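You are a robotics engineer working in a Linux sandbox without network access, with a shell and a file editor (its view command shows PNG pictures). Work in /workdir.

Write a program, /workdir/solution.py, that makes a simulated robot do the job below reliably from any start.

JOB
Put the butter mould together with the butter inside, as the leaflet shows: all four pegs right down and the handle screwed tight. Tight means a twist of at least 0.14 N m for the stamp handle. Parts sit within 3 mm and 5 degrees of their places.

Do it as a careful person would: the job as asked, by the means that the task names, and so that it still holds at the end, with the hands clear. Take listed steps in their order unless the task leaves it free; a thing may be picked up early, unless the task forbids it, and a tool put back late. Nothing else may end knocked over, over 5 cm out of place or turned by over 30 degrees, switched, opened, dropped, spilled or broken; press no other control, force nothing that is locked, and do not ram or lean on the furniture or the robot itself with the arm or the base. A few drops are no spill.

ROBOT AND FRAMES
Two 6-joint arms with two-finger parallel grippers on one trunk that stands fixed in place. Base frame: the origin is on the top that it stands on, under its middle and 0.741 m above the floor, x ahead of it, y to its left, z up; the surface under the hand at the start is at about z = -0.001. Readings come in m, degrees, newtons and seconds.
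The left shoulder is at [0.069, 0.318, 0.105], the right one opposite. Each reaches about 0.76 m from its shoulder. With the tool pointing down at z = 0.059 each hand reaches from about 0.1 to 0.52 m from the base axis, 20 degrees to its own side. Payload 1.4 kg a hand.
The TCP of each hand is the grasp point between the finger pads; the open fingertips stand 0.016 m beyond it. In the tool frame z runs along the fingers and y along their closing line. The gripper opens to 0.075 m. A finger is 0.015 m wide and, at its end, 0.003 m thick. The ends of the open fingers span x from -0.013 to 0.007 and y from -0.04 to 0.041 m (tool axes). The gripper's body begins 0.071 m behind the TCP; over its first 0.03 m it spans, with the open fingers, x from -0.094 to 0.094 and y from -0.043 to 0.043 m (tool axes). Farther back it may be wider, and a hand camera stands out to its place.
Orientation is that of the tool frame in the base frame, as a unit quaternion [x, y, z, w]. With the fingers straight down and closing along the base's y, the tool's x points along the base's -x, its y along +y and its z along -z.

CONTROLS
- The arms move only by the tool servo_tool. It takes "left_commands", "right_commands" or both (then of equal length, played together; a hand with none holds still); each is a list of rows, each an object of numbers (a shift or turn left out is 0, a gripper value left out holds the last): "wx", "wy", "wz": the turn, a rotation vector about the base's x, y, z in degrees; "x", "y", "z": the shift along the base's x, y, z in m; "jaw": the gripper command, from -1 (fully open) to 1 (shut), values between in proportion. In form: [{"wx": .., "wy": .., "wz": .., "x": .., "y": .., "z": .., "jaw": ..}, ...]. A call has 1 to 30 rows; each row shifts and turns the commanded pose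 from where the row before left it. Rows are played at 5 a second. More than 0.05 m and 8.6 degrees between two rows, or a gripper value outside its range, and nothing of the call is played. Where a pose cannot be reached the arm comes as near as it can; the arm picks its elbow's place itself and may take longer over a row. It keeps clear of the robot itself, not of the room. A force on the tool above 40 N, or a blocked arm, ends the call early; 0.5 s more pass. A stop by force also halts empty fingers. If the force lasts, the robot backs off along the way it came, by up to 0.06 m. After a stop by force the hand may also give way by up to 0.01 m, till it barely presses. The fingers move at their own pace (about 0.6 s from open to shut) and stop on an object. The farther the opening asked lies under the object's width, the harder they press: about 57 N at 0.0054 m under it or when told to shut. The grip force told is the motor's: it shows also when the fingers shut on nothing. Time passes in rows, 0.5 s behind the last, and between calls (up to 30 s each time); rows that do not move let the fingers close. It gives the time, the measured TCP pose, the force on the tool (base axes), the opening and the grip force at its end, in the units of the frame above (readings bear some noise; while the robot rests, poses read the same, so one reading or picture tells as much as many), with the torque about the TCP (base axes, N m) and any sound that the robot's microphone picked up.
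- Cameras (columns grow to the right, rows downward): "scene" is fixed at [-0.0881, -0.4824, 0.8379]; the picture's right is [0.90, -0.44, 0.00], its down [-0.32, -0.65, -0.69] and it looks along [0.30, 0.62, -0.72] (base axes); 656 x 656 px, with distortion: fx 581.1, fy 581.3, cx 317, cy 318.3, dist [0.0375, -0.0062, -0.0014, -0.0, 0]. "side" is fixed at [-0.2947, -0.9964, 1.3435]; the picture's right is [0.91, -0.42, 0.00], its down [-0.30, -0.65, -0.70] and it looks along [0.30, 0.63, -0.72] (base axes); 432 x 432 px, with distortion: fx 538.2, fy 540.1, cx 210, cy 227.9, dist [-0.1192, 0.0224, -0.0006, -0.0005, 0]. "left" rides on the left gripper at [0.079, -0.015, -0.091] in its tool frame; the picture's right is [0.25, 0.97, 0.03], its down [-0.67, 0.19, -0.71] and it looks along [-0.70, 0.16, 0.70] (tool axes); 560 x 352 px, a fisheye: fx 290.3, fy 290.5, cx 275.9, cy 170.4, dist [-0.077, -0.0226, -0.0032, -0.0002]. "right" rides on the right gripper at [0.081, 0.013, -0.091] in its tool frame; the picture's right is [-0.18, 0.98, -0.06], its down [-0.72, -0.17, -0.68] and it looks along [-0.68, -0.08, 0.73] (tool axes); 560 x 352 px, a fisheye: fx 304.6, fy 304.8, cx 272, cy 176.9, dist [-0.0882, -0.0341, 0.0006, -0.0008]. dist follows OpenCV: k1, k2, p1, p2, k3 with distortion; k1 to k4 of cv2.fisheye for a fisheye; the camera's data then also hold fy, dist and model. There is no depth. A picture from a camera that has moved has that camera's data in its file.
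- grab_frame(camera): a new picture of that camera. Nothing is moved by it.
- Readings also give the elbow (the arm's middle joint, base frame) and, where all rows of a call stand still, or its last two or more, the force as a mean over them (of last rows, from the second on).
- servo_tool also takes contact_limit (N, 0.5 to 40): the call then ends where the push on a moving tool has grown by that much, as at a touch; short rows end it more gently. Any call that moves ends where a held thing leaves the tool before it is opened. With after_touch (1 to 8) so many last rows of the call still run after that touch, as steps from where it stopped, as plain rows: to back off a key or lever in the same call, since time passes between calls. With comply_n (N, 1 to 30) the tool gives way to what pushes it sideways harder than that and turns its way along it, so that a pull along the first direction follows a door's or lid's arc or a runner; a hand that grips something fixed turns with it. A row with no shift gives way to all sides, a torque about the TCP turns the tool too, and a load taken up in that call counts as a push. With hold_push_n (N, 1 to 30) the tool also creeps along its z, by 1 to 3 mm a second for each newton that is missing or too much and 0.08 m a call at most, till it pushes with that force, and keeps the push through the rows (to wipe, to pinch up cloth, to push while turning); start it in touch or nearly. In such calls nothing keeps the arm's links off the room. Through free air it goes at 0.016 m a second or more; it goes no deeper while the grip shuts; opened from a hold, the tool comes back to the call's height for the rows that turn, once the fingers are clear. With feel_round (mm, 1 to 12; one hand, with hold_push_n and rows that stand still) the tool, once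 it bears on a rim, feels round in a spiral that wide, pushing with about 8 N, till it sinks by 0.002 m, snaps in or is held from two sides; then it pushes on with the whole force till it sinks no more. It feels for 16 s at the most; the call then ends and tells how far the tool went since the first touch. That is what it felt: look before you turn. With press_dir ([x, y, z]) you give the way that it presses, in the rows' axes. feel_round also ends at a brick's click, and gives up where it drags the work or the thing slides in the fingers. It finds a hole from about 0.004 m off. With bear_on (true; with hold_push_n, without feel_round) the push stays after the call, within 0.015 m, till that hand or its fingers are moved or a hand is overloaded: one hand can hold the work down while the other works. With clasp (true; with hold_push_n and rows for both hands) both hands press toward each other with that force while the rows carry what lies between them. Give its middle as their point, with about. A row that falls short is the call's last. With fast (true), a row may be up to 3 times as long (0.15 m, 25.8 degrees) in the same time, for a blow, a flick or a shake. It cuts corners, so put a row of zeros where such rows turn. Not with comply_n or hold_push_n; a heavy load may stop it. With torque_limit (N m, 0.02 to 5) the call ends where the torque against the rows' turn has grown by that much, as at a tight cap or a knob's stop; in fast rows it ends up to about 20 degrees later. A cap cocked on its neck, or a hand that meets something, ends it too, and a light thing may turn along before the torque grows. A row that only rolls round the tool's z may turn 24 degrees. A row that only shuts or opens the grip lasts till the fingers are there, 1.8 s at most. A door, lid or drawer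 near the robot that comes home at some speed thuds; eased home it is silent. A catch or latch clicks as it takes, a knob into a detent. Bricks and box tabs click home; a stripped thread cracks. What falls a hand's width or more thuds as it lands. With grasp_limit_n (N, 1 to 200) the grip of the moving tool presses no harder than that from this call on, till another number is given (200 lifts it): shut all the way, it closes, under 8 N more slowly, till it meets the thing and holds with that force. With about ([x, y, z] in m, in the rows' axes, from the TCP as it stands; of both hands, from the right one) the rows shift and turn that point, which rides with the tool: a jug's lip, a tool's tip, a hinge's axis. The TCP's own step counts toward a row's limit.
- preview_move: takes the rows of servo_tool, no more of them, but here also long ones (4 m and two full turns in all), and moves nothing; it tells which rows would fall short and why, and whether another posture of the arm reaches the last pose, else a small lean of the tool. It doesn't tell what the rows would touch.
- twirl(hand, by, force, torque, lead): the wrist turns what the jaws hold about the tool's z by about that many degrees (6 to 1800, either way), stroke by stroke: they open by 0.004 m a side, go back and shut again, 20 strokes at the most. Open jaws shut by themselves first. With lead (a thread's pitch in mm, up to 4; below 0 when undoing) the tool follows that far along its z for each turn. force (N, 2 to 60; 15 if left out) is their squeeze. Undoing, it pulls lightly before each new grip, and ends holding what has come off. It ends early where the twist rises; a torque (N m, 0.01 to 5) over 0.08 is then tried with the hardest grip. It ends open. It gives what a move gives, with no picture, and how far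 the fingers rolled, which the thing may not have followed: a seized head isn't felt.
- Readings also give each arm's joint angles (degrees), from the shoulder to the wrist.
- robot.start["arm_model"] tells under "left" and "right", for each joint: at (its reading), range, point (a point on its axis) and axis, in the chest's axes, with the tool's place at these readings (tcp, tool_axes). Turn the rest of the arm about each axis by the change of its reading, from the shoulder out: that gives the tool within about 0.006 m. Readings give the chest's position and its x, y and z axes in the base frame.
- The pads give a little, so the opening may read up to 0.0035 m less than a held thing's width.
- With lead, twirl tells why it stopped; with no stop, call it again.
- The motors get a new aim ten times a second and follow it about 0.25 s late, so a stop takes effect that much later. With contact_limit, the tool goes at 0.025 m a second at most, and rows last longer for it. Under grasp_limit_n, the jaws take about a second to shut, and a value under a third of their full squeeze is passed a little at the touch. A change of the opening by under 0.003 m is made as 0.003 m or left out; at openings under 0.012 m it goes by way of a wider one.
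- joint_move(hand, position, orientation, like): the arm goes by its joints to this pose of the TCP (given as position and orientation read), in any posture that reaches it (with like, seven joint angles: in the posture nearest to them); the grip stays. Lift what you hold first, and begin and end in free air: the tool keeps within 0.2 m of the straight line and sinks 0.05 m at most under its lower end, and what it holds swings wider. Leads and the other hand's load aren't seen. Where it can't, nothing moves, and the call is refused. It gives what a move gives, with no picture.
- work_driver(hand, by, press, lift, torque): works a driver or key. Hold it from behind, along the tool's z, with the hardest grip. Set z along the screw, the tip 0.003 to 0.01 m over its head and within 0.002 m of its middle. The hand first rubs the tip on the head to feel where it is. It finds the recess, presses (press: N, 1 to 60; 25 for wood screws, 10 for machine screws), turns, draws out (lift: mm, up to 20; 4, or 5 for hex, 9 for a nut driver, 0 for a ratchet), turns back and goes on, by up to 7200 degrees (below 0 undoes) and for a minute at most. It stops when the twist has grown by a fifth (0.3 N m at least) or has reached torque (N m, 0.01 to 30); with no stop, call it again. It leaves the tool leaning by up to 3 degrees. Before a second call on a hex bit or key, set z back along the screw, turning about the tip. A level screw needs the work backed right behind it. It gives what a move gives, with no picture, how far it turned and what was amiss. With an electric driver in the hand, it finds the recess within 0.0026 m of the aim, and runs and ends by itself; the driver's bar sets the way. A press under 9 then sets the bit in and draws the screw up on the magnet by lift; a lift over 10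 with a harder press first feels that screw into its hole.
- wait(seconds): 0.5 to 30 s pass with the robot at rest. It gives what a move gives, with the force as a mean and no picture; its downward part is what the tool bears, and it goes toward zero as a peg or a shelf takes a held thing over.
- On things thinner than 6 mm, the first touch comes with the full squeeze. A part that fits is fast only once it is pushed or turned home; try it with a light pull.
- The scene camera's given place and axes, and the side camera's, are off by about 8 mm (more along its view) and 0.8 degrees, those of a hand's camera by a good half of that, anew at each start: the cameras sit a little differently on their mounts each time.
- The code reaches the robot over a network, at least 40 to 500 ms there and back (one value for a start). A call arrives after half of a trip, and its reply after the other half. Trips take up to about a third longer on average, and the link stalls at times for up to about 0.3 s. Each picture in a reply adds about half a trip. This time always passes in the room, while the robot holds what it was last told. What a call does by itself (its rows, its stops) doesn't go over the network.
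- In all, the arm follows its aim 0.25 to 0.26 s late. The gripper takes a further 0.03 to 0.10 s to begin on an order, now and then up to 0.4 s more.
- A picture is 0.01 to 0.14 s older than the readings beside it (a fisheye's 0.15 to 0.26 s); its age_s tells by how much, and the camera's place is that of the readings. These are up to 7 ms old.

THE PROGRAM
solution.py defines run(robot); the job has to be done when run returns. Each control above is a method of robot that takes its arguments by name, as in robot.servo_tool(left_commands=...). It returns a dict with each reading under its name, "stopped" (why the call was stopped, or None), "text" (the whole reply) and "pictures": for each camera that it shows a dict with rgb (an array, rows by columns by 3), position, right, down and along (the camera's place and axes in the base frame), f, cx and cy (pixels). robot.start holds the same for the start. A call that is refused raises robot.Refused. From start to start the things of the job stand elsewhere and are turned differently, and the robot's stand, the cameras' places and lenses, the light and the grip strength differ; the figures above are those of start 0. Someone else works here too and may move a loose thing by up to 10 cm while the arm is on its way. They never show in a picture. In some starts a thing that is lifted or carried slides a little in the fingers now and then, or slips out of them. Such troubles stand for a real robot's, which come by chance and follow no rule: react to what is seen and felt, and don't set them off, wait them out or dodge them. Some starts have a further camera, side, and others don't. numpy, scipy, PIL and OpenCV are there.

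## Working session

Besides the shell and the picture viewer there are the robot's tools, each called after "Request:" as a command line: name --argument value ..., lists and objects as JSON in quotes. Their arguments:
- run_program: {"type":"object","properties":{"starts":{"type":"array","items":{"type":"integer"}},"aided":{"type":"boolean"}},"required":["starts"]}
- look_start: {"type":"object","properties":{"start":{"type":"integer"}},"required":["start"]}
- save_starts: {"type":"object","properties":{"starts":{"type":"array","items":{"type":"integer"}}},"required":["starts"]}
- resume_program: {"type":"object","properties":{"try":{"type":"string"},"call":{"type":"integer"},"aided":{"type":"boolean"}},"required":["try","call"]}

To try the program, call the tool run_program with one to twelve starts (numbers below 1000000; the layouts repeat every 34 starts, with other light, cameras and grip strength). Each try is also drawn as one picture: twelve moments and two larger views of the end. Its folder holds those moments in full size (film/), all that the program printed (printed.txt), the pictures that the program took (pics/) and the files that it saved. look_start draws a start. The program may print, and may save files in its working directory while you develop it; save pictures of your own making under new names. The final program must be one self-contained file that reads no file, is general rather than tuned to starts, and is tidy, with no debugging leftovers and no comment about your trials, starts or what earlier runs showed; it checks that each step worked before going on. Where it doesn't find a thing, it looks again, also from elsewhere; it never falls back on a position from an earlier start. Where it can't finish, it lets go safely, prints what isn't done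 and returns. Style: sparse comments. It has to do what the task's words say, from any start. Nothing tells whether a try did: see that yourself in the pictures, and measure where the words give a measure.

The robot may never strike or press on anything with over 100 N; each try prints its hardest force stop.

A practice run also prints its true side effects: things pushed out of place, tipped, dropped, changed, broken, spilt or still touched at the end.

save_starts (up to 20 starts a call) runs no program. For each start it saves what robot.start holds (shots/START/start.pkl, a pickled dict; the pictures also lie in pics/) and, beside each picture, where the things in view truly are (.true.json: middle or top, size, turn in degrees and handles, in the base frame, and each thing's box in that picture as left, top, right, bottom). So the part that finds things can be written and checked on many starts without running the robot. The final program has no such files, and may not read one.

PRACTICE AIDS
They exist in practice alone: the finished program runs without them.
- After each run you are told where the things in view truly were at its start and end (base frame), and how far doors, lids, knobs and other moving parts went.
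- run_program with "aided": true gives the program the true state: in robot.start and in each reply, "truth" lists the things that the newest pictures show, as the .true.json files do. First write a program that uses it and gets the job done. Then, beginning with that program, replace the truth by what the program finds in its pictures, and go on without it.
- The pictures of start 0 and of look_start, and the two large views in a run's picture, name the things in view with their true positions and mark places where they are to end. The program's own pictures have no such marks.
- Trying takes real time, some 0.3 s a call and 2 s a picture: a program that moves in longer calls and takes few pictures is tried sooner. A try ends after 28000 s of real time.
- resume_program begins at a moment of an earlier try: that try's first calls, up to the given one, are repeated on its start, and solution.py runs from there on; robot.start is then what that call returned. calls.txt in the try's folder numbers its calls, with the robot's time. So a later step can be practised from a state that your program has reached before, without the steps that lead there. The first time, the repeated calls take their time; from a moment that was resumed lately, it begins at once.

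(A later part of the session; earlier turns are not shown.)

```bash
cd /workdir && cat src/a_geom.py src/b_shapes.py
```

```text
"""Assembles the butter mould. Lengths are in mm and angles in degrees unless named otherwise."""
import itertools

import cv2
import numpy as np
from scipy.optimize import least_squares
from scipy.spatial import ConvexHull
from scipy.spatial.transform import Rotation

X, Y, Z = np.eye(3)
RAD = np.pi / 180
HANDS = ("left", "right")


# ---------------------------------------------------------------- geometry

def rot(v):
    return cv2.Rodrigues(np.asarray(v, float) * RAD)[0]


def rotvec(R):
    return Rotation.from_matrix(R).as_rotvec() / RAD


def pose(p=(0, 0, 0), R=None):
    T = np.eye(4)
    T[:3, 3] = p
    if R is not None:
        T[:3, :3] = R
    return T


def turn(v):
    return pose(R=rot(v))


def flat(x, y, z, yaw):
    return pose((x, y, z), rot(Z * yaw))


def inv(T):
    return pose(-T[:3, 3] @ T[:3, :3], T[:3, :3].T)


def apply(T, points):
    return np.asarray(points, float) @ T[:3, :3].T + T[:3, 3]


def twist(d):
    return pose(d[:3], rot(d[3:]))


def offset(A, B):
    """Shift and turn that lead from pose A to pose B, in the axes of A."""
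    D = inv(A) @ B
    return np.r_[D[:3, 3], rotvec(D[:3, :3])]


def norm(v):
    return np.linalg.norm(v, axis=-1)


def unit(v):
    return v / np.maximum(norm(v), 1e-12)[..., None]


def heading(v):
    return np.arctan2(v[1], v[0]) / RAD


def angle(a, b):
    return np.arccos(np.clip(unit(a) @ unit(b), -1, 1)) / RAD


class Solid:
    """Convex hull of some points, with its face planes and its edges."""

    def __init__(self, points, paint=None):
        self.points = points = np.asarray(points, float)
        self.paint = paint
        hull = ConvexHull(points)
        self.planes = np.unique(hull.equations.round(6), axis=0)
        ends, sides = [], []
        for i, around in enumerate(hull.neighbors):
            for k, j in enumerate(around):
                if i < j and hull.equations[i, :3] @ hull.equations[j, :3] < 1 - 1e-7:
                    ends.append(np.delete(hull.simplices[i], k))
                    sides.append(hull.equations[[i, j], :3])
        self.ends, self.sides = np.array(ends), np.array(sides)
        self.centre = (points.min(0) + points.max(0)) / 2
        self.radius = norm(points - self.centre).max()

    def distance(self, points):
        return (points @ self.planes[:, :3].T + self.planes[:, 3]).max(-1)

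    def hides(self, eye, points, grow):
        rays = points - eye
        hidden = norm(np.cross(unit(rays), self.centre - eye)) < self.radius + max(grow, 0)
        if hidden.any():
            slope = rays[hidden] @ self.planes[:, :3].T + 1e-12
            t = (grow - self.planes[:, :3] @ eye - self.planes[:, 3]) / slope
            enter = np.where(slope < 0, t, 0).max(1).clip(0)
            hidden[hidden] = enter < np.where(slope > 0, t, 1).min(1).clip(None, 1)
        return hidden


def box(x, y, z, paint=None):
    x, y = [(-a, a) if np.isscalar(a) else a for a in (x, y)]
    return Solid(list(itertools.product(x, y, z)), paint)


def ring(radius, z, x=0, count=24):
    a = np.arange(count) * 2 * np.pi / count
    return np.c_[x + radius * np.cos(a), radius * np.sin(a), np.full(count, z)]


def lathe(profile, paint=None):
    return Solid(np.vstack([ring(r, z) for r, z in profile]), paint)


class Shape:
    """A rigid thing: convex solids, and marks (closed outlines drawn on upward faces)."""

    def __init__(self, solids, marks=()):
        self.solids = solids
        self.ends = np.vstack([s.points[s.ends] for s in solids]
                              + [np.stack([m, np.roll(m, 1, 0)], 1) for m in marks])
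        self.sides = np.vstack([s.sides for s in solids] + [np.tile(Z, (len(m), 2, 1)) for m in marks])
        bend = (self.sides[:, 0] * self.sides[:, 1]).sum(1)
        self.mark = bend > 1 - 1e-9
        self.sharp = (bend < 0.5) | self.mark
        self.points = np.vstack([s.points for s in solids])
        self.centre = (self.points.min(0) + self.points.max(0)) / 2
        self.radius = norm(self.points - self.centre).max()
        rim = np.vstack([self.points, self.ends.mean(1)])
        self.outposts = rim[np.unique((rim / 12).round(), axis=0, return_index=True)[1]]

    def distance(self, points):
        return np.min([s.distance(points) for s in self.solids], 0)

    def gap(self, points):
        """Like distance, but closer to the truth round corners."""
        boxes = [norm(points - points.clip(s.points.min(0), s.points.max(0))) for s in self.solids]
        planes = [s.distance(points) for s in self.solids]
        return np.where(np.greater(planes, 0), np.maximum(boxes, planes), planes).min(0)

    def hides(self, eye, points, grow):
        return np.any([s.hides(eye, points, grow) for s in self.solids], 0)

    def edges(self, eye, step):
        """Points on the edges seen from eye, step radians apart: place, normal, whether on an outline."""
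        a, b = self.ends[:, 0], self.ends[:, 1]
        front = np.einsum("eki,ei->ek", self.sides, eye - a) > 0
        outline = front[:, 0] != front[:, 1]
        span = norm(unit(a - eye) - unit(b - eye)) * (outline | front[:, 0] & self.sharp)
        total = np.cumsum(span)
        at = np.arange(step / 2, total[-1], step)
        e = np.searchsorted(total, at)
        points = b[e] + (a - b)[e] * ((total[e] - at) / span[e])[:, None]
        u, v = self.sides[e, 0], self.sides[e, 1]
        normals = unit(np.cross(points - eye, (b - a)[e]))
        normals *= np.where((normals * (u + v)).sum(1) < 0, -1, 1)[:, None]
        past = unit(u - v) * 0.3
        seam = np.minimum(self.distance(points + past), self.distance(points - past)) < -0.01
        keep = ~seam & ~self.hides(eye, points, -0.05)
        return points[keep], normals[keep], outline[e][keep], e[keep]


class Picture:
    def __init__(self, data):
        self.rgb = np.asarray(data["rgb"], np.uint8)
        axes = Rotation.from_matrix(np.c_[data["right"], data["down"], data["along"]]).as_matrix()
        self.pose = pose(np.asarray(data["position"]) * 1000, axes)
        self.f = data["f"]
        self.scale = np.array([data["f"], data.get("fy", data["f"])])
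        self.middle = np.array([data["cx"], data["cy"]])
        self.dist = np.asarray(data.get("dist", np.zeros(5)), float)
        self.fisheye = data.get("model") == "fisheye"
        self.smooth = cv2.GaussianBlur(self.rgb.astype(np.float32), (0, 0), 0.6)

    def project(self, points):
        """Pixels of points in the camera's axes, and which of them lie in the picture."""
        x, y, z = np.moveaxis(points, -1, 0)
        r = np.hypot(x, y) + 1e-9
        theta = np.arctan2(r, z)
        k = self.dist
        if self.fisheye:
            s = theta * np.polyval([*k[::-1], 1], np.minimum(theta, 1.15) ** 2) / r
            u, v = x * s, y * s
        else:
            x, y = x / np.maximum(z, 1e-6), y / np.maximum(z, 1e-6)
            r2 = np.minimum(x * x + y * y, 4)
            s = 1 + r2 * (k[0] + r2 * (k[1] + r2 * k[4]))
            u = x * s + 2 * k[2] * x * y + k[3] * (r2 + 2 * x * x)
            v = y * s + 2 * k[3] * x * y + k[2] * (r2 + 2 * y * y)
        uv = np.stack([u, v], -1) * self.scale + self.middle
        size = np.array(self.rgb.shape[1::-1])
        inside = (theta < 1.08) & (uv > 1).all(-1) & (uv < size - 2).all(-1)
        if self.fisheye:
            inside &= norm(uv - self.middle) < 0.49 * size[0]
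        return uv, inside

    def sample(self, image, points):
        uv, inside = self.project(points)
        values = cv2.remap(image, uv.astype(np.float32), None, cv2.INTER_LINEAR, borderMode=cv2.BORDER_REPLICATE)
        return values, inside


# ---------------------------------------------------------------- the things' shapes

def finger(side):
    def section(z, back, inner, outer):
        return [(x, side * y, z) for x in (5.7, back) for y in (inner, outer)]

    kink = section(-11.1, -29.7, 0.92, 7.62)
    return Shape([Solid(section(15.15, 5.5, -0.6, 2.7) + section(12.95, -7.5, -0.47, 3.11) + kink),
                  Solid(kink + section(-48.5, -64.4, 3.1, 23.2) + section(-64, -78.7, 4.0, 23.2))])


def tenon(side):
    return Solid([(side * x, y, z) for x, cut in ((55, 0), (84.3, 0), (89, 2.3))
                  for y in (cut - 6.9, 6.9 - cut) for z in (20.2 + cut, 43.9 - cut)], "pale")


def pat(x, y, z, r):
    corner = unit(np.array([v for v in itertools.product((0, 1.0), repeat=3) if max(v)])) * r + (x - r, y - r, z - r)
    return Solid(np.vstack([corner * s + Z * z for s in itertools.product(SIGNS, repeat=3)]), "pale")


def page(x, up, wide, high):
    """Corners of a rectangle on the leaflet."""
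    return apply(pose((0, -96, 3), rot(X * 62.1)), [(x + a * wide, up + b * high, 0) for a in SIGNS for b in SIGNS])


SIGNS = (-1, 1)
FINGERS = {side: finger(side) for side in SIGNS}
PAD = np.array([-3.0, 0, 6])
PALM = Shape([box((-94, 8), 66, (-110, -61))])
SLOTS = (("end piece", -78, 6), ("end piece", -26, 6), ("long side", 26, 7), ("long side", 78, 7))
SHAPES = {
    "board": Shape([box(129.6, 74.6, (1.4, 17.6), "pale"), box(54.6, 28.5, (17.6, 27.5), "pale")]
                   + [box(50, (s * 44.9, s * 53.9), (17.6, 28.9), "pale") for s in SIGNS]),
    "rack": Shape([box(60, 99.5, (1, 9.8), "dark")]
                  + [box(49.7, (y + s * (t + 0.2), y + s * (t + 8)), (9.8, 21.5), "dark")
                     for _, y, t in SLOTS for s in SIGNS]),
    "peg holder": Shape([box(90, 25, (1, 35.7), "pale")]),
    "long side": Shape([box(55, 6.9, (0.2, 63.8), "pale"), tenon(1), tenon(-1)],
                       [ring(3.7, 43.9, s * 75.6) for s in SIGNS]),
    "end piece": Shape([box(62, 6, z, "red") for z in ((0.2, 19.3), (45, 64))]
                       + [box(x, 6, (19.3, 45), "red") for x in (28.7, (44.3, 62), (-62, -44.3))]),
    "peg": Shape([lathe([(6.9, 30), (6.9, 64.9), (4.9, 68)], "dark"), lathe([(2.5, 0), (3.5, 4), (3.5, 30)], "dark")]),
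    "butter": Shape([pat(51.9, 26, 22, 5.5)]),
    "stamp": Shape([box(53.5, 27.8, (0.5, 14.7), "red"), lathe([(5.9, 14.7), (5.9, 27.3), (4.5, 31.8)], "pale")]),
    "handle": Shape([lathe([(13.9, 0), (13.8, 3), (10.9, 17.6)], "pale"),
                     lathe([(10.9, 17.6), (16.3, 27.7), (17.1, 37.3), (15.1, 46), (9, 50.4)], "pale")]),
    "tile": Shape([box(70, 42, (1, 8), "white")]),
    "leaflet": Shape([Solid(np.vstack([page(0, 151.5, 210, 151.5) + Y * y for y in (0, 3)]), "paper")]),
    "jar": Shape([lathe([(55.5, 0), (55.5, 121)], "paper"), lathe([(57, 121), (57, 137)], "brown")]),
}
PRINTS = [page(*picture) for picture in ((-152, 220, 32, 16), (-52, 222, 28, 22), (48, 218, 32, 20), (-150, 122, 34, 22),
                                         (-52, 132, 28, 22), (45, 112, 32, 14), (-100, 50, 38, 26), (101, 48, 58, 34))]
```

```bash
cd /workdir && cat src/c_fit.py src/d_kin.py src/e_arm.py
```

```text
# ---------------------------------------------------------------- fitting shapes to pictures

class Node:
    """A frame in a tree that hangs from the camera. A fit may move it within its spread (mm and degrees)."""

    def __init__(self, parent, T, shape=None, spread=None, margin=0.0, traced=True):
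        self.parent, self.T, self.prior = parent, T.copy(), T.copy()
        self.shape, self.margin, self.traced = shape, margin, traced
        self.spread = None if spread is None else np.maximum(np.resize(np.repeat(spread, 6 // len(spread)), 6), 1e-3)
        self.support, self.count, self.outline = 0, 0, ((), ())

    def chain(self):
        return (self.parent.chain() if self.parent else []) + [self]

    def seen(self):
        return self.parent.seen() @ self.T if self.parent else self.T


def unhidden(points, nodes, owner):
    free = np.ones(len(points), bool)
    for other in nodes:
        if other.shape and other is not owner and free.any():
            back = inv(other.seen())
            free[free] = ~other.shape.hides(back[:3, 3], apply(back, points[free]), other.margin - 0.1)
    return free


def trace(picture, node, nodes, step=4.0):
    """The visible edge points of a node in the camera's axes."""
    T = node.seen()
    points, normals, outline, edge = node.shape.edges(inv(T)[:3, 3], step / picture.f)
    points, normals = apply(T, points), normals @ T[:3, :3].T
    keep = picture.project(points)[1]
    keep[keep] = unhidden(points[keep] - 0.6 * unit(points[keep]), nodes, node)
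    return points[keep], normals[keep], outline[keep], edge[keep]


def find_edges(picture, points, normals, reach, count=4):
    """The strongest steps in colour across each edge point: offsets in pixels, and weights."""
    rays = unit(points)
    pitch = 0.5 if reach < 6 else 1.0
    across = np.arange(-reach - 2, reach + 2.1, pitch)
    lines = rays[:, None] + across[:, None] * normals[:, None] / picture.f
    along = np.cross(rays, normals)[:, None] * 1.5 / picture.f
    (before, _), (level, inside), (after, _) = [picture.sample(picture.smooth, lines + k * along) for k in (-1, 0, 1)]
    level = (before + level + after) / 3
    slope = norm(np.gradient(level, pitch, axis=1))
    a, b, c = slope[:, :-2], slope[:, 1:-1], slope[:, 2:]
    peak = (b > a) & (b >= c) & inside[:, :-2] & inside[:, 2:]
    place = across[1:-1] + pitch * 0.5 * (a - c) / np.minimum(a - 2 * b + c, -1e-6) * peak
    contrast = ((slope - norm(after - before) / 3).clip(0) / (level.mean(-1) + 30))[:, 1:-1] * peak
    weight = contrast ** 2 / (contrast ** 2 + 0.06 ** 2) * (0.6 + contrast.clip(0, 0.4))
    best = np.argsort(-weight, 1)[:, :count]
    return np.take_along_axis(place, best, 1), np.take_along_axis(weight, best, 1)


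def fit(picture, nodes, reaches=(10, 5, 3), step=4.0):
    """Moves the nodes until their edges lie on the picture's. Each node is left with its share of edges found."""
    free = [n for n in nodes if n.spread is not None]
    traced = [n for n in nodes if n.shape and n.traced]
    stiffness = np.concatenate([n.spread for n in free]) ** -2.0
    for reach in reaches:
        parts = [trace(picture, n, nodes, step) for n in traced]
        owner = np.concatenate([np.full(len(p[0]), i) for i, p in enumerate(parts)])
        points, normals, outline, edge = [np.concatenate(a) for a in zip(*parts)]
        if len(points) < 5:
            return
        places, weights = find_edges(picture, points, normals, reach)
        weights *= np.where(outline, 1, 0.6)[:, None]
        pull = normals * (picture.f / norm(points))[:, None]
        J = np.zeros((len(points), 6 * len(free)))
        for k, node in enumerate(free):
            rows = np.isin(owner, [i for i, n in enumerate(traced) if node in n.chain()])
            T = node.seen()
            J[rows, 6 * k:6 * k + 3] = pull[rows] @ T[:3, :3]
            J[rows, 6 * k + 3:6 * k + 6] = np.cross(points[rows] - T[:3, 3], pull[rows]) @ T[:3, :3] * RAD
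        home = np.concatenate([offset(n.T, n.prior) for n in free])
        d = np.zeros(len(home))
        for width in np.geomspace(reach / 2, max(reach / 6, 0.7), 8):
            miss = places - (J @ d)[:, None]
            share = weights * np.exp(-0.5 * (miss / width) ** 2)
            share /= share.sum(1, keepdims=True) + 0.15
            trust = share.sum(1) / (1 + width ** 2)
            aim = (share * places).sum(1) / (share.sum(1) + 1e-9)
            H = J.T @ (J * trust[:, None]) + np.diag(stiffness)
            d = np.linalg.solve(H, J.T @ (trust * aim) + stiffness * home)
        scatter = np.linalg.inv(H)
        for k, node in enumerate(free):
            node.T = node.T @ twist(d[6 * k:6 * k + 6])
            node.scatter = scatter[6 * k:6 * k + 6, 6 * k:6 * k + 6]
    found = (weights * (np.abs(miss) < 1.3)).max(1) > 0.2
    for i, node in enumerate(traced):
        rows = (owner == i) & outline
        node.count, node.outline = int(rows.sum()), (points[rows], normals[rows])
        node.support = found[rows].sum() / (node.count + 1)
        rows = owner == i  #DEV
        node.dbg = (points[rows], normals[rows], edge[rows], aim[rows], share.sum(1)[rows], (J @ d)[rows], found[rows])  #DEV


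# ---------------------------------------------------------------- the arms' kinematics
# Joints, alike for both arms: swing, shoulder, elbow, wrist pitch, wrist lean, roll. At zero the tool points down.

DOWN = np.diag([-1.0, 1.0, -1.0])
FOOT = {"left": np.array([60.0, 300, 105]), "right": np.array([60.0, -300, 105])}
AXES = np.array([Z, Y, Y, Y, X, Z])
LINKS = np.array([[20, 0, 0], [0, 0, 264], [245, 0, 60], [0, 0, -74], [0, 0, 0], [-44, 0, -166.3]])
MASSES = np.array([0, 1.3, 1.0, 0.45, 0.35, 0.8])
LOW = np.array([-140, -80, -69, -176, -86, -116.0])
HIGH = np.array([140, 116, 83, -3.5, 86, 116.0])


def spin(axis, degrees):
    K = np.cross(np.eye(3), axis)
    a = np.asarray(degrees)[..., None, None] * RAD
    return np.eye(3) + np.sin(a) * K + (1 - np.cos(a)) * (K @ K)


def skeleton(hand, q):
    """The poses of the links' far ends, for any array of joint angles."""
    R, p = np.eye(3), FOOT[hand]
    links = np.zeros(q.shape + (4, 4))
    for i in range(6):
        R = R @ spin(AXES[i], q[..., i])
        p = p + R @ LINKS[i]
        links[..., i, :3, :3], links[..., i, :3, 3], links[..., i, 3, 3] = R, p, 1
    return links


def forward(hand, q):
    return skeleton(hand, q)[..., 5, :, :] @ pose(R=DOWN)


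def joint_lines(hand, q):
    """Each joint's place and axis, and the middle of the link that it carries."""
    links = skeleton(hand, q)
    spans, axes = [np.einsum("...ij,...j->...i", links[..., :3, :3], v) for v in (LINKS, AXES)]
    return links[..., :3, 3] - spans, axes, links[..., :3, 3] - spans / 2


def weight_torques(hand, q):
    places, axes, middles = joint_lines(hand, q)
    beyond = np.triu(np.tile(MASSES, (6, 1)))
    moment = beyond @ middles - beyond.sum(1)[:, None] * places
    return (np.cross(moment, -9.81e-3 * Z) * axes).sum(-1)


def inverse(hand, T):
    R = T[..., :3, :3] @ DOWN
    wrist = T[..., :3, 3] - R @ LINKS[5] - FOOT[hand]
    swing = np.arctan2(wrist[..., 1], wrist[..., 0])
    R = spin(Z, -swing / RAD) @ R
    pitch = np.arctan2(R[..., 0, 2], R[..., 2, 2])
    lean = -np.arcsin(R[..., 1, 2].clip(-1, 1))
    roll = np.arctan2(R[..., 1, 0], R[..., 1, 1])
    out = norm(wrist[..., :2]) - LINKS[3, 2] * np.sin(pitch) - LINKS[0, 0]
    up = wrist[..., 2] - LINKS[3, 2] * np.cos(pitch)
    a, b, c = norm(LINKS[1]), norm(LINKS[2]), np.hypot(out, up)
    shoulder = np.arctan2(out, up) - np.arccos(np.clip((a * a + c * c - b * b) / (2 * a * c), -1, 1))
    elbow = np.arccos(np.clip((c * c - a * a - b * b) / (2 * a * b), -1, 1)) - np.arctan2(LINKS[2, 0], LINKS[2, 2])
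    return np.stack([swing, shoulder, elbow, pitch - shoulder - elbow, lean, roll], -1) / RAD


# ---------------------------------------------------------------- one arm

LAG = np.array([0.4, 0.95, 0.9, 0.75, 0.75, 0.65])  # a moving joint trails its command by this much
BREAKAWAY = np.array([0.5, 1.0, 1.0, 0.85, 0.8, 0.6])
PLAY = np.array([0.17, 0.06, 0.02, 0.02, 0.05, 0.04])
STIFFNESS = np.array([80, 80, 80, 10, 10, 10]) * RAD
REST = np.array([0, 25.4, -16.3, -8.4, 0, 0])  # the posture in which the position reads true

# An arm's errors by row: joint zeros, sag per N m, sine and cosine terms, foot, tool, reading at rest.
ERROR_MEAN = np.array([[0, 0, 0, 0, 0, 0], [0, 0.03, 0.02, 0.23, 0.05, 0], [0, 0, 0, 0, 0, 0], [0, 0, 0, 0, 0, 0],
                       [0, 0, 5, 0, -0.5, 0], [0, 0, 0, 0, 0, 0], [0, 0, -5, 0, 0, 0]])
ERROR_SPREAD = np.array([[1, 1.5, 1.5, 4, 4, 4], [0, 0.05, 0.05, 0.15, 0.15, 0], [0.7] * 6, [0.7] * 6,
                         [2, 2, 6, 0.5, 0.6, 0], [0.6, 0.6, 0.6, 0.2, 0.2, 0.2], [2, 2, 6, 0, 0, 0]])

# Balls (x, y, z, radius) that cover a finger, the rest of the hand, and the links by their number.
FINGER_BALLS = np.array([(2.5, 1, 12, 3), (-5.5, 1.5, 10, 3), (1, 2.5, 2, 4.5), (-12, 3, 2, 4), (0, 4, -11, 5.5),
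                         (-21, 4, -7, 4.5), (-30, 6, -17, 6), (-3, 8, -30, 9), (-41, 9, -31, 9), (-55, 13, -48, 12),
                         (-85, 13, -60, 12), (-6, 13, -56, 12), (-30, 13, -52, 12)])
HAND_BALLS = np.array([(x, y, -84, 25) for x in (-18, -70) for y in (-40, 0, 40)]
                      + [(-44, 0, -115, 36), (-44, 0, -160, 38), (10, 0, -118, 14), (45, 0, -110, 16)])
LINK_BALLS = [(3, (68, 0, 0), 46), (3, (0, 0, 74), 48), (2, (-70, 0, 0), 42), (2, (-140, 0, 0), 42),
              (2, (-200, 0, -10), 50), (1, (0, 0, 0), 52), (1, (0, 0, -70), 42), (1, (0, 0, -130), 36),
              (1, (0, 0, -190), 40), (0, (0, 0, 0), 48), (0, (-20, 0, -60), 48)]


class Trouble(Exception):
    pass


def true_pose(hand, errors, q):
    zero, sag, sine, cosine, foot, tool, _ = errors
    q = q + zero + sag * weight_torques(hand, q) + sine * np.sin(q * RAD) + cosine * (np.cos(q * RAD) - 1)
    return pose(FOOT[hand]) @ twist(foot) @ pose(-FOOT[hand]) @ forward(hand, q) @ twist(tool)


def reading_shift(hand, errors):
    return (true_pose(hand, errors, REST) - forward(hand, REST))[:3, 3] + errors[6, :3]


class Arm:
    """Poses are in the base frame, shifted so that the table's top is at z = 0."""

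    def __init__(self, robot, hand):
        self.robot, self.hand = robot, hand
        self.outward = 1 if hand == "left" else -1
        self.errors = ERROR_MEAN
        self.slack = pose()  # what the latest picture adds to the model
        self.way = np.zeros(6)  # where each joint stands in its play
        self.doubt = np.full(6, 0.1)  # variance of the command as it is known here
        self.load = 0.0
        self.held = self.mount = None
        self.note(robot.start)
        self.command = self.read

    def note(self, reply):
        self.reply = reply
        position, orientation, width = [reply[f"{self.hand}_{name}"] for name in ("position", "orientation", "width")]
        self.read = pose(np.multiply(position, 1000), Rotation.from_quat(orientation).as_matrix())
        self.width = width * 1000
        self.shift = reading_shift(self.hand, self.errors)
        self.motors = self.angles(self.read)

    def angles(self, read):
        return inverse(self.hand, pose(-self.shift) @ read)

    @property
    def q(self):
        return self.motors - PLAY * self.way

    def place(self, q):
        return self.slack @ true_pose(self.hand, self.errors, q)

    def world(self):
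        return self.place(self.q)

    def solve(self, T):
        q = wanted = inverse(self.hand, T)
        for _ in range(4):
            q = q + wanted - inverse(self.hand, self.place(q))
        return q

    def reach(self, T):
        """Like solve, but leans the tool outward where the wrist cannot bend far enough."""
        T = T.copy()
        q = self.solve(T)
        for _ in range(6):
            excess = (q[..., 3] - HIGH[3] + 0.5).clip(0, 20)
            if excess.max() < 0.2:
                break
            T[..., :3, :3] = spin(Z, q[..., 0]) @ spin(Y, -excess) @ spin(Z, -q[..., 0]) @ T[..., :3, :3]
            q = self.solve(T)
        return q

    def jacobian(self, tip):
        """Motion of a point of the tool for one degree of each joint."""
        places, axes, _ = joint_lines(self.hand, self.q + self.errors[0])
        return np.vstack([np.cross(axes, apply(self.world(), tip) - places).T * RAD, axes.T])

    def strain(self, force, tip=(0, 0, 0)):
        """How far the command has to lead the joints for the tool to exert a force."""
        return force @ self.jacobian(tip)[:3] / RAD / 1000 / STIFFNESS

    def balls(self, q, width):
        fingers = [(FINGER_BALLS + (0, width / 2, 0, 0)) * (1, side, 1, 1) for side in SIGNS]
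        local = np.vstack(fingers + [HAND_BALLS, np.r_[apply(self.mount, -8 * Z), 20]])
        tool = self.place(q)
        links = skeleton(self.hand, q + self.errors[0])
        centres = [local[:, :3] @ tool[:, :3, :3].swapaxes(1, 2) + tool[:, None, :3, 3]]
        centres += [(links[:, i, :3] @ np.r_[at, 1])[:, None] for i, at, _ in LINK_BALLS]
        return np.concatenate(centres, 1), np.r_[local[:, 3], [r for *_, r in LINK_BALLS]]

    def calibrate(self, sightings, board, spread):
        """Fits the errors to tool poses seen from the board. Returns the board's pose and the worst misfit."""
        reads, ways, seen, weights = [np.array(a) for a in zip(*sightings)]

        def unpack(x):
            return ERROR_MEAN + ERROR_SPREAD * x[3:].reshape(-1, 6), board @ flat(*x[:2] * spread, 0, x[2] * spread / 5)

        def misfit(x):
            errors, placed = unpack(x)
            q = inverse(self.hand, pose(-reading_shift(self.hand, errors)) @ reads) - PLAY * ways
            D = np.linalg.inv(placed @ seen) @ true_pose(self.hand, errors, q)
            return np.r_[np.einsum("nij,nj->ni", weights, np.c_[D[:, :3, 3], rotvec(D[:, :3, :3])]).ravel(), x]

        result = least_squares(misfit, np.zeros(3 + ERROR_MEAN.size), method="lm", ftol=1e-3)
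        self.errors, board = unpack(result.x)
        self.slack = pose()
        self.note(self.reply)
        return board, norm(result.fun[:6 * len(reads)].reshape(-1, 6)).max()

    def call(self, control, **options):
        before = self.motors
        self.note(getattr(self.robot, control)(**options))
        self.way = (self.way + (self.motors - before) / 0.17).clip(-1, 1)
        return self.reply

    def servo(self, rows, **options):
        return self.call("servo_tool", **{f"{self.hand}_commands": rows}, **options)

    def lose_command(self):
        self.command, self.doubt = self.read, np.full(6, 4.0)

    def play(self, joints, **options):
        """Commands these joint angles, a row each. Tells whether all were played."""
        rows = []
        for T in pose(self.shift) @ forward(self.hand, np.clip(joints, LOW - 1, HIGH + 1)):
            step = np.r_[T[:3, 3] - self.command[:3, 3], rotvec(T[:3, :3] @ self.command[:3, :3].T)]
            count = int(max(norm(step[:3]) / 48, norm(step[3:]) / 8.4)) + 1
            values = step / count / (1000, 1000, 1000, 1, 1, 1)
            rows += [dict(zip(("x", "y", "z", "wx", "wy", "wz"), values.tolist()))] * count
            self.command = T
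        for first in range(0, len(rows), 30):
            if self.servo(rows[first:first + 30], **options)["stopped"] or "short" in self.reply["text"]:
                self.lose_command()
                return False
        return True

    def follow(self, path, pace=30.0, free=True):
        """Moves through joint angles at pace mm a row, leading each joint by its friction."""
        corners = np.vstack([self.q, path])
        tools = forward(self.hand, corners)
        steps = []
        for a, b, A, B in zip(corners, corners[1:], tools, tools[1:]):
            d = offset(A, B)
            count = int(max(norm(d[:3]), 4.2 * norm(d[3:]), 4.2 * abs(b - a).max()) / pace) + 1
            steps += list(np.linspace(a, b, count + 1)[1:])
        anchor, lead, run, joints = corners[0], np.zeros(6), np.zeros(6), []
        for q in steps:
            moved = (q - anchor) * (abs(q - anchor) > 0.12)
            run = np.where(moved * run < 0, 0, run) + moved
            anchor, lead = anchor + moved, np.sign(run) * (LAG + PLAY)
            joints += [q + lead] if joints else [corners[0] + lead, q + lead]
        carry = self.strain(Z * self.load)
        if not self.play(np.array(joints + joints[-1:]) + carry):
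            return False
        self.way = np.where(abs(run) > 0.8, np.sign(run), self.way)
        if free:
            surplus = self.angles(self.command) - self.motors - np.sign(run) * LAG - self.strain(Z * self.load)
            gain = self.doubt / (self.doubt + 0.06) * (abs(run) > 1.5 + 2 * np.sqrt(self.doubt))
            self.command = pose(self.shift) @ forward(self.hand, self.angles(self.command) - gain * surplus)
            self.doubt = self.doubt * (1 - gain) + 0.001
            self.surplus = surplus * (gain > 0)  #DEV
        return True

    def line(self, goal, pace=6.0, free=True):
        start = self.world()
        d = offset(start, goal)
        shares = np.linspace(0, 1, int(max(norm(d[:3]), 3 * norm(d[3:])) / pace * 1.1) + 2)[1:]
        return self.follow(self.reach(np.array([start @ twist(d * s) for s in shares])), 1.5 * pace, free)

    def step(self, change, force=(0, 0, 0), tip=(0, 0, 0)):
        """Turns some joints by a little. The others are left unstrained, so that their friction holds them."""
        way = np.sign(change)
        aim = np.where(way != 0, self.q + change + way * (BREAKAWAY + PLAY), self.motors)
        aim = aim + self.strain(Z * self.load + force, tip)
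        return self.play(np.array([(self.angles(self.command) + aim) / 2, aim, aim, aim]))

    def miss(self, goal, tip):
        T = self.world()
        return np.r_[apply(goal, tip) - apply(T, tip), rotvec(goal[:3, :3] @ T[:3, :3].T)]

    def settle(self, goal, tolerance, tip=(0, 0, 0), axes=np.eye(3), tries=8):
        """Brings a point of the tool within a tolerance along and about some axes, moving as few joints as will do."""
        scale = np.kron(np.eye(2), axes.T) / np.asarray(tolerance, float)[:, None]
        for _ in range(tries):
            miss, J = scale @ self.miss(goal, tip), scale @ self.jacobian(tip)
            if abs(miss).max() < 1:
                return True
            options = []
            for chosen in list(itertools.product((0, 1), repeat=6))[1:]:
                A = J * chosen
                change = np.linalg.solve(A.T @ A + 0.02 * np.eye(6), A.T @ miss)
                change = np.clip(change, LOW - self.q, HIGH - self.q) * chosen
                options.append((norm(miss - A @ change) ** 2 + 0.15 ** 2 * (A * A).sum(), change))
            if not self.step(min(options, key=lambda option: option[0])[1]):
                break
        return abs(scale @ self.miss(goal, tip)).max() < 1

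    def open(self, width=75.0):
        self.servo([{"jaw": float(np.clip(1 - width / 37.5, -1, 1))}] * 2)

    def grip(self, force=200):
        self.servo([{"jaw": 1.0}] * 4, grasp_limit_n=force)
```

```bash
cd /workdir && cat src/g_scene.py src/h_search.py
```

```text
# ---------------------------------------------------------------- the things on the table

POLE = Shape([lathe([(52, 0), (52, 38), (34, 80)]), Solid(np.vstack([ring(22, 70), ring(22, 600, -190)]))])


def level(shift, yaw, give=0.0):
    """Spread of a thing that stands on a level face."""
    return shift, shift, give, give, give, yaw


class Thing:
    """T is its pose on what carries it: another thing, an arm, or the table (None)."""

    def __init__(self, kind, T, parent=None):
        self.kind, self.shape, self.T, self.parent = kind, SHAPES[kind], T, parent

    def world(self):
        return self.parent.world() @ self.T if self.parent else self.T

    def centre(self):
        return apply(self.world(), self.shape.centre)

    def root(self):
        return self.parent.root() if isinstance(self.parent, Thing) else self

    def pass_to(self, parent):
        self.T = inv(parent.world()) @ self.world() if parent else self.world()
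        self.parent = parent


class View:
    """A picture, and how the arms stood when it was taken."""

    def __init__(self, data, arms, arm=None):
        self.picture, self.arm = Picture(data), arm
        if arm:
            self.read, self.way, self.width, self.slack = arm.read, arm.way, arm.width, arm.slack
        else:
            self.slack = pose(Z * ERROR_MEAN[4, 2])
        self.postures = [(a, a.q, a.width) for a in arms]
        self.paints = None

    def mount(self):
        return self.arm.mount if self.arm else pose()

    def unslacked(self):
        if not self.arm:
            return self.picture.pose
        return true_pose(self.arm.hand, self.arm.errors, self.arm.angles(self.read) - PLAY * self.way)

    def eye(self):
        return self.slack @ self.unslacked() @ self.mount()


def gripper(tool, width, traced=False):
    fingers = [Node(tool, pose(Y * s * width / 2), FINGERS[s], margin=0 if traced else 1.2, traced=traced) for s in SIGNS]
    return [tool, Node(tool, pose(), PALM, traced=False)] + fingers


class Match:
    """Fits the things named in spreads to a view, starting from guesses. The other things only hide them."""

    def __init__(self, view, things, spreads, doubt, reaches, guesses=None):
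        self.view, self.spreads = view, spreads
        tool = Node(None, inv(view.mount()))
        self.slack = Node(tool, pose(), spread=doubt)
        self.nodes = {view.arm: tool, None: Node(self.slack, inv(view.slack @ view.unslacked()))}
        pivots = [self.slack]

        def node(thing):
            if thing not in self.nodes:
                if isinstance(thing, Arm):
                    self.nodes[thing] = Node(node(None), thing.world())
                else:
                    T = (guesses or {}).get(thing, thing.T)
                    about = pose(PAD if thing.parent is view.arm is not None else apply(T, thing.shape.centre))
                    pivots.append(Node(node(thing.parent), about, spread=spreads.get(thing)))
                    self.nodes[thing] = Node(pivots[-1], inv(about) @ T, thing.shape, margin=2 * (thing not in spreads),
                                             traced=thing in spreads)
            return self.nodes[thing]

        shapes = [node(t) for t in things] + (gripper(tool, view.width) if view.arm else [])
        fit(view.picture, pivots + shapes, reaches)

    def pose(self, thing):
        return self.nodes[thing].parent.T @ self.nodes[thing].T

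    def support(self, *things):
        """The share of the things' outlines that the picture shows."""
        nodes = [self.nodes[t] for t in things]
        return sum(n.support * (n.count + 1) for n in nodes) / (sum(n.count for n in nodes) + 4)

    def colour(self, thing):
        """The share of a thing's rim that has its paint."""
        picture = self.view.picture
        points, normals = self.nodes[thing].outline
        if not len(points):
            return 0.0
        u, v = picture.project(unit(points) - 2.5 * normals / picture.f)[0].round().astype(int).T
        shares = paint_shares(self.view)[thing.shape.solids[0].paint]
        return float(shares[v.clip(0, shares.shape[0] - 1), u.clip(0, shares.shape[1] - 1)].mean())

    def tool(self):
        return inv(self.slack.T @ self.nodes[None].T)

    def accept(self):
        for thing in self.spreads:
            thing.T = self.pose(thing)
        self.view.slack = self.tool() @ inv(self.view.unslacked())


class Scene:
    def __init__(self, robot):
        self.robot = robot
        self.arms = [Arm(robot, hand) for hand in HANDS]
        self.things = []
        for arm in self.arms:
            data = robot.start["pictures"].get(arm.hand) or robot.grab_frame(camera=arm.hand)["pictures"][arm.hand]
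            arm.mount = inv(arm.read) @ Picture(data).pose

    def view(self, camera):
        arm = next((a for a in self.arms if a.hand == camera), None)
        return View(self.robot.grab_frame(camera=camera)["pictures"][camera], self.arms, arm)

    def family(self, root):
        return [t for t in self.things if t.root() is root]

    def distance(self, points, ignore=(), limit=130):
        """How far points are from the table and from what stands on it."""
        result = np.minimum(points[..., 2], limit)
        standing = [(t.shape, t.world()) for t in self.things if t not in ignore and not isinstance(t.parent, Arm)]
        for shape, T in standing + [(POLE, pose())]:
            local = apply(inv(T), points)
            near = norm(local - local.clip(shape.points.min(0), shape.points.max(0))) < result
            result[near] = np.minimum(result[near], shape.gap(local[near]))
        return result

    def clearance(self, arm, q, width, ignore=(), load=None):
        """The least room round the arm, and round points that it carries, in each posture."""
        centres, radii = arm.balls(q, width)
        room = (self.distance(centres[:, :-2], ignore) - radii[:-2]).min(1)
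        other = self.arms[arm is self.arms[0]]
        far, far_radii = other.balls(other.q[None], other.width)
        room = np.minimum(room, (norm(centres[:, :, None] - far) - radii[:, None] - far_radii).min((1, 2)))
        hand = slice(0, -len(LINK_BALLS))
        own = norm(centres[:, hand, None] - centres[:, None, -5:]) - radii[hand, None] - radii[-5:]
        room = np.minimum(room, own.min((1, 2)))
        if load is not None:
            points = np.array([apply(T, load) for T in arm.place(q)])
            own = norm(points[:, :, None] - centres[:, None, -5:]) - radii[-5:]
            room = np.min([room, self.distance(points, ignore).min(1), own.min((1, 2))], 0)
        return room

    def route(self, arm, goal, margin=25):
        """Joint angles that lead to the goal with room to spare, or None."""
        def raised(q, by):
            return np.clip(q + (0, -by, 0, by, 0, 0), np.minimum(LOW, q), np.maximum(HIGH - 1, q))

        def tucked(q):
            return np.array([q[0], -12, -12, -6, 0, q[5]])

        start = arm.q
        load = apply(arm.held.T, arm.held.shape.outposts) if arm.held else None
        lifts = sorted(itertools.product((0, 7, 15, 28), repeat=2), key=sum)
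        paths = [[start, raised(start, a), raised(goal, b), goal] for a, b in lifts]
        paths += [[*path[:2], tucked(start), tucked(goal), *path[2:]] for path in paths]
        best, chosen = -0.6 * margin, None
        for path in paths:
            q = np.vstack([np.linspace(a, b, int(abs(b - a).max() / 3) + 2) for a, b in zip(path, path[1:])])
            room = self.clearance(arm, q, arm.width, load=load)
            gone = np.r_[0, np.cumsum(abs(np.diff(q, axis=0)).max(1))]
            needed = np.minimum(np.minimum(room[0] + 0.5 * gone, room[-1] + 0.5 * (gone[-1] - gone)) - 2, margin)
            spare = (room - needed).min()
            if spare > best and room.min() > min(room[0], room[-1], 8) - 2:
                best, chosen = spare, np.array(path[1:])
            if spare >= 0:
                break
        return chosen

    def travel(self, arm, goal, margin=25):
        path = self.route(arm, goal, margin)
        if path is None:
            raise Trouble("no free way for the arm")
        done = arm.follow(path, 22 if arm.held else 32)
        arm.slack = pose()
        if not done:
            raise Trouble("the arm was stopped on its way")

    def park(self, arm):
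        goal = np.array([65 * arm.outward, -25, 0, -6, 0, 0])
        if abs(arm.q - goal).max() > 5:
            self.travel(arm, goal)

    def viewpoints(self, arm, target, near, far, margin=45):
        """Postures from which the hand's camera sees a point past the fingers."""
        rng = np.random.default_rng(0)
        sight = unit(np.array([-0.45, 0, 1]))
        cone = spin(Z, rng.uniform(0, 360, 3000)) @ spin(Y, rng.uniform(0, 55, 3000)) @ spin(Z, rng.uniform(0, 360, 3000))
        tools = np.tile(pose(), (3000, 1, 1))
        tools[:, :3, :3] = cone @ DOWN @ rot(Y * angle(sight, Z))
        tools[:, :3, 3] = target - (tools[:, :3, :3] @ sight) * rng.uniform(near, far, (3000, 1))
        tools = tools @ pose(-arm.mount[:3, 3])
        q = arm.solve(tools[tools[:, 2, 2] < -0.5])
        q = q[((q > LOW + 6) & (q < HIGH - 3)).all(1) & (abs(q[:, 4]) < 45) & (q[:, 2] > -62)][:400]
        return q[self.clearance(arm, q, 75) > margin] if len(q) else q


# ---------------------------------------------------------------- finding things by colour and outline

# Mean and spread of (log red/green, log green/blue, log green), and how far each follows the table's tint.
PAINTS = {
    "table": ((-0.26, 0.18, 4.65), (0.06, 0.05, 0.4), 1.0),
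    "pale": ((0.05, 0.31, 5.0), (0.07, 0.11, 0.4), 0.5),
    "red": ((0.34, 0.41, 4.2), (0.11, 0.14, 0.5), 0.4),
    "dark": ((0.15, 0.25, 3.45), (0.1, 0.14, 0.5), 0.4),
    "white": ((-0.02, 0.06, 5.35), (0.05, 0.06, 0.25), 0.4),
    "black": ((-0.05, -0.02, 3.9), (0.07, 0.09, 0.6), 0.4),
}


def paint_shares(view):
    """For each pixel, how likely each paint is."""
    if view.paints is None:
        red, green, blue = np.log(view.picture.smooth + 12).transpose(2, 0, 1)
        tint = np.dstack([red - green, green - blue, green])
        grid = np.mgrid[0:720:12, -700:700:12, 0:1].reshape(3, 1, -1).T
        samples, inside = view.picture.sample(tint, apply(inv(view.eye()), grid))
        samples = samples[inside & (samples[..., 0] < -0.1) & (samples[..., 1] > -0.02) & (samples[..., 2] > 3.9)]
        cast = np.median(samples, 0) - PAINTS["table"][0] if len(samples) > 20 else np.zeros(3)
        odds = np.dstack([(1 + norm((tint - mean - follows * cast) / spread) ** 2 / 8) ** -5.5 / np.prod(spread)
                          for mean, spread, follows in PAINTS.values()])
        share = dict(zip(PAINTS, (odds / odds.sum(-1, keepdims=True)).transpose(2, 0, 1)))
        share["brown"] = share["pale"] + share["red"]
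        darker = (cv2.morphologyEx(blue, cv2.MORPH_CLOSE, np.ones((61, 61))) - blue - 0.1) * 4
        share["print"] = (share["brown"] + share["dark"]) * darker.clip(0, 1)
        share["paper"] = (share["white"] + share["pale"]) * (1 - darker.clip(0, 1))
        view.paints = {paint: values.astype(np.float16) for paint, values in share.items()}
    return view.paints


def fill(image, corners, value):
    cv2.fillConvexPoly(image, cv2.convexHull((corners * 8).clip(-3e4, 3e4).astype(np.int32)), value, shift=3)


def unexplained(view, things, paints):
    """The shares of some paints, less what these things and the arms account for."""
    picture, back = view.picture, inv(view.eye())
    masks = np.ones((len(paints),) + picture.rgb.shape[:2], np.uint8)
    for thing in things:
        for solid in thing.shape.solids:
            points = np.vstack([solid.points, solid.points[solid.ends].mean(1)])
            pixels, inside = picture.project(apply(back @ thing.world(), points))
            for mask, paint in zip(masks[1:], paints[1:]):
                if inside.any() and (paint == solid.paint or thing.kind == "leaflet"):
                    fill(mask, pixels, 0)
    for arm, q, width in view.postures:
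        if arm is not view.arm:
            centres, radii = arm.balls(q[None], width)
            for centre, radius in zip(apply(back, centres[0]), radii):
                pixel, inside = picture.project(centre)
                for mask in masks[1:] if inside else ():
                    cv2.circle(mask, pixel.astype(int).tolist(), int(picture.f * radius / norm(centre)), 0, -1)
    for node in gripper(Node(None, inv(view.mount())), view.width)[1:] if view.arm else ():
        for solid, mask in itertools.product(node.shape.solids, masks):
            fill(mask, picture.project(apply(node.seen(), solid.points))[0], 0)
    masks = cv2.erode(np.dstack(masks), np.ones((5, 5), np.uint8))
    return np.dstack([paint_shares(view)[paint] for paint in paints]).astype(np.float32) * masks


def proposals(view, family, others, spots, yaws, tile=150):
    """Slides the painted silhouette of a family over tiles of the table. Gives (score, move), the best first."""
    solids = [(apply(t.world(), s.points), s.paint) for t in family for s in t.shape.solids]
    points = np.vstack([p for p, _ in solids])
    middle = (points.min(0) + points.max(0)) / 2
    radius = norm(points - middle).max()
    centres = np.array([p.mean(0) for p, _ in solids])
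    prints = [(apply(family[0].T, corners), "print") for corners in PRINTS if family[0].kind == "leaflet"]
    paints = ["table"] + sorted({paint for _, paint in solids + prints})
    shares, eye, pitch = unexplained(view, others, paints), view.eye(), max(radius / 24, 2.5)
    found = []
    for spot in np.c_[spots, np.full(len(spots), middle[2])]:
        above = eye[:3, 3] - spot
        if above[2] < max(0.3 * norm(above), points[:, 2].max() - middle[2] + 25):
            continue
        half = int(min(radius * norm(above) / above[2], 1.6 * radius) / pitch) + 4
        span = np.arange(-half - int(tile / 2 / pitch) - 1, half + int(tile / 2 / pitch) + 2) * pitch
        plane = np.dstack([*np.meshgrid(span, span), np.zeros((len(span),) * 2)]) + spot
        patch, inside = view.picture.sample(shares, apply(inv(eye), plane))
        patch *= inside[..., None]
        if (patch[half:-half, half:-half, 1:].sum(-1) > 0.5).sum() < 12:
            continue
        for yaw in yaws:
            turned = turn(Z * yaw) @ pose(-middle)
            label = np.zeros((2 * half + 1,) * 2, np.uint8)
            order = np.argsort(2 * centres[:, 2] - norm(apply(turned, centres) - above))
            for p, paint in [solids[i] for i in order] + prints:
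                p = apply(turned, p)
                shadow = above[:2] + (p - above)[:, :2] * above[2] / (above[2] - p[:, 2:])
                fill(label, shadow / pitch + half, paints.index(paint))
            body = label > 0
            rim = (cv2.dilate(label, np.ones((7, 7), np.uint8)) > 0) & ~body
            body, rim = body / body.sum(), rim / (rim.sum() + 1)
            template = np.dstack([0.2 * rim - body] + [body * (0.3 + 0.7 * (label == k)) - rim for k in range(1, len(paints))])
            if prints:
                paper, printed = [(label == k) / ((label == k).sum() + 1) for k in (1, 2)]
                template = np.dstack([template[..., 0], 0.5 * paper - 0.3 * printed - 0.1 * rim, 0.8 * (printed - paper)])
            _, score, _, (u, v) = cv2.minMaxLoc(cv2.matchTemplate(patch, template.astype(np.float32), cv2.TM_CCORR))
            found.append((score, pose(spot + (span[u + half], span[v + half], 0)) @ turned))
    return sorted(found, key=lambda item: -item[0])
```

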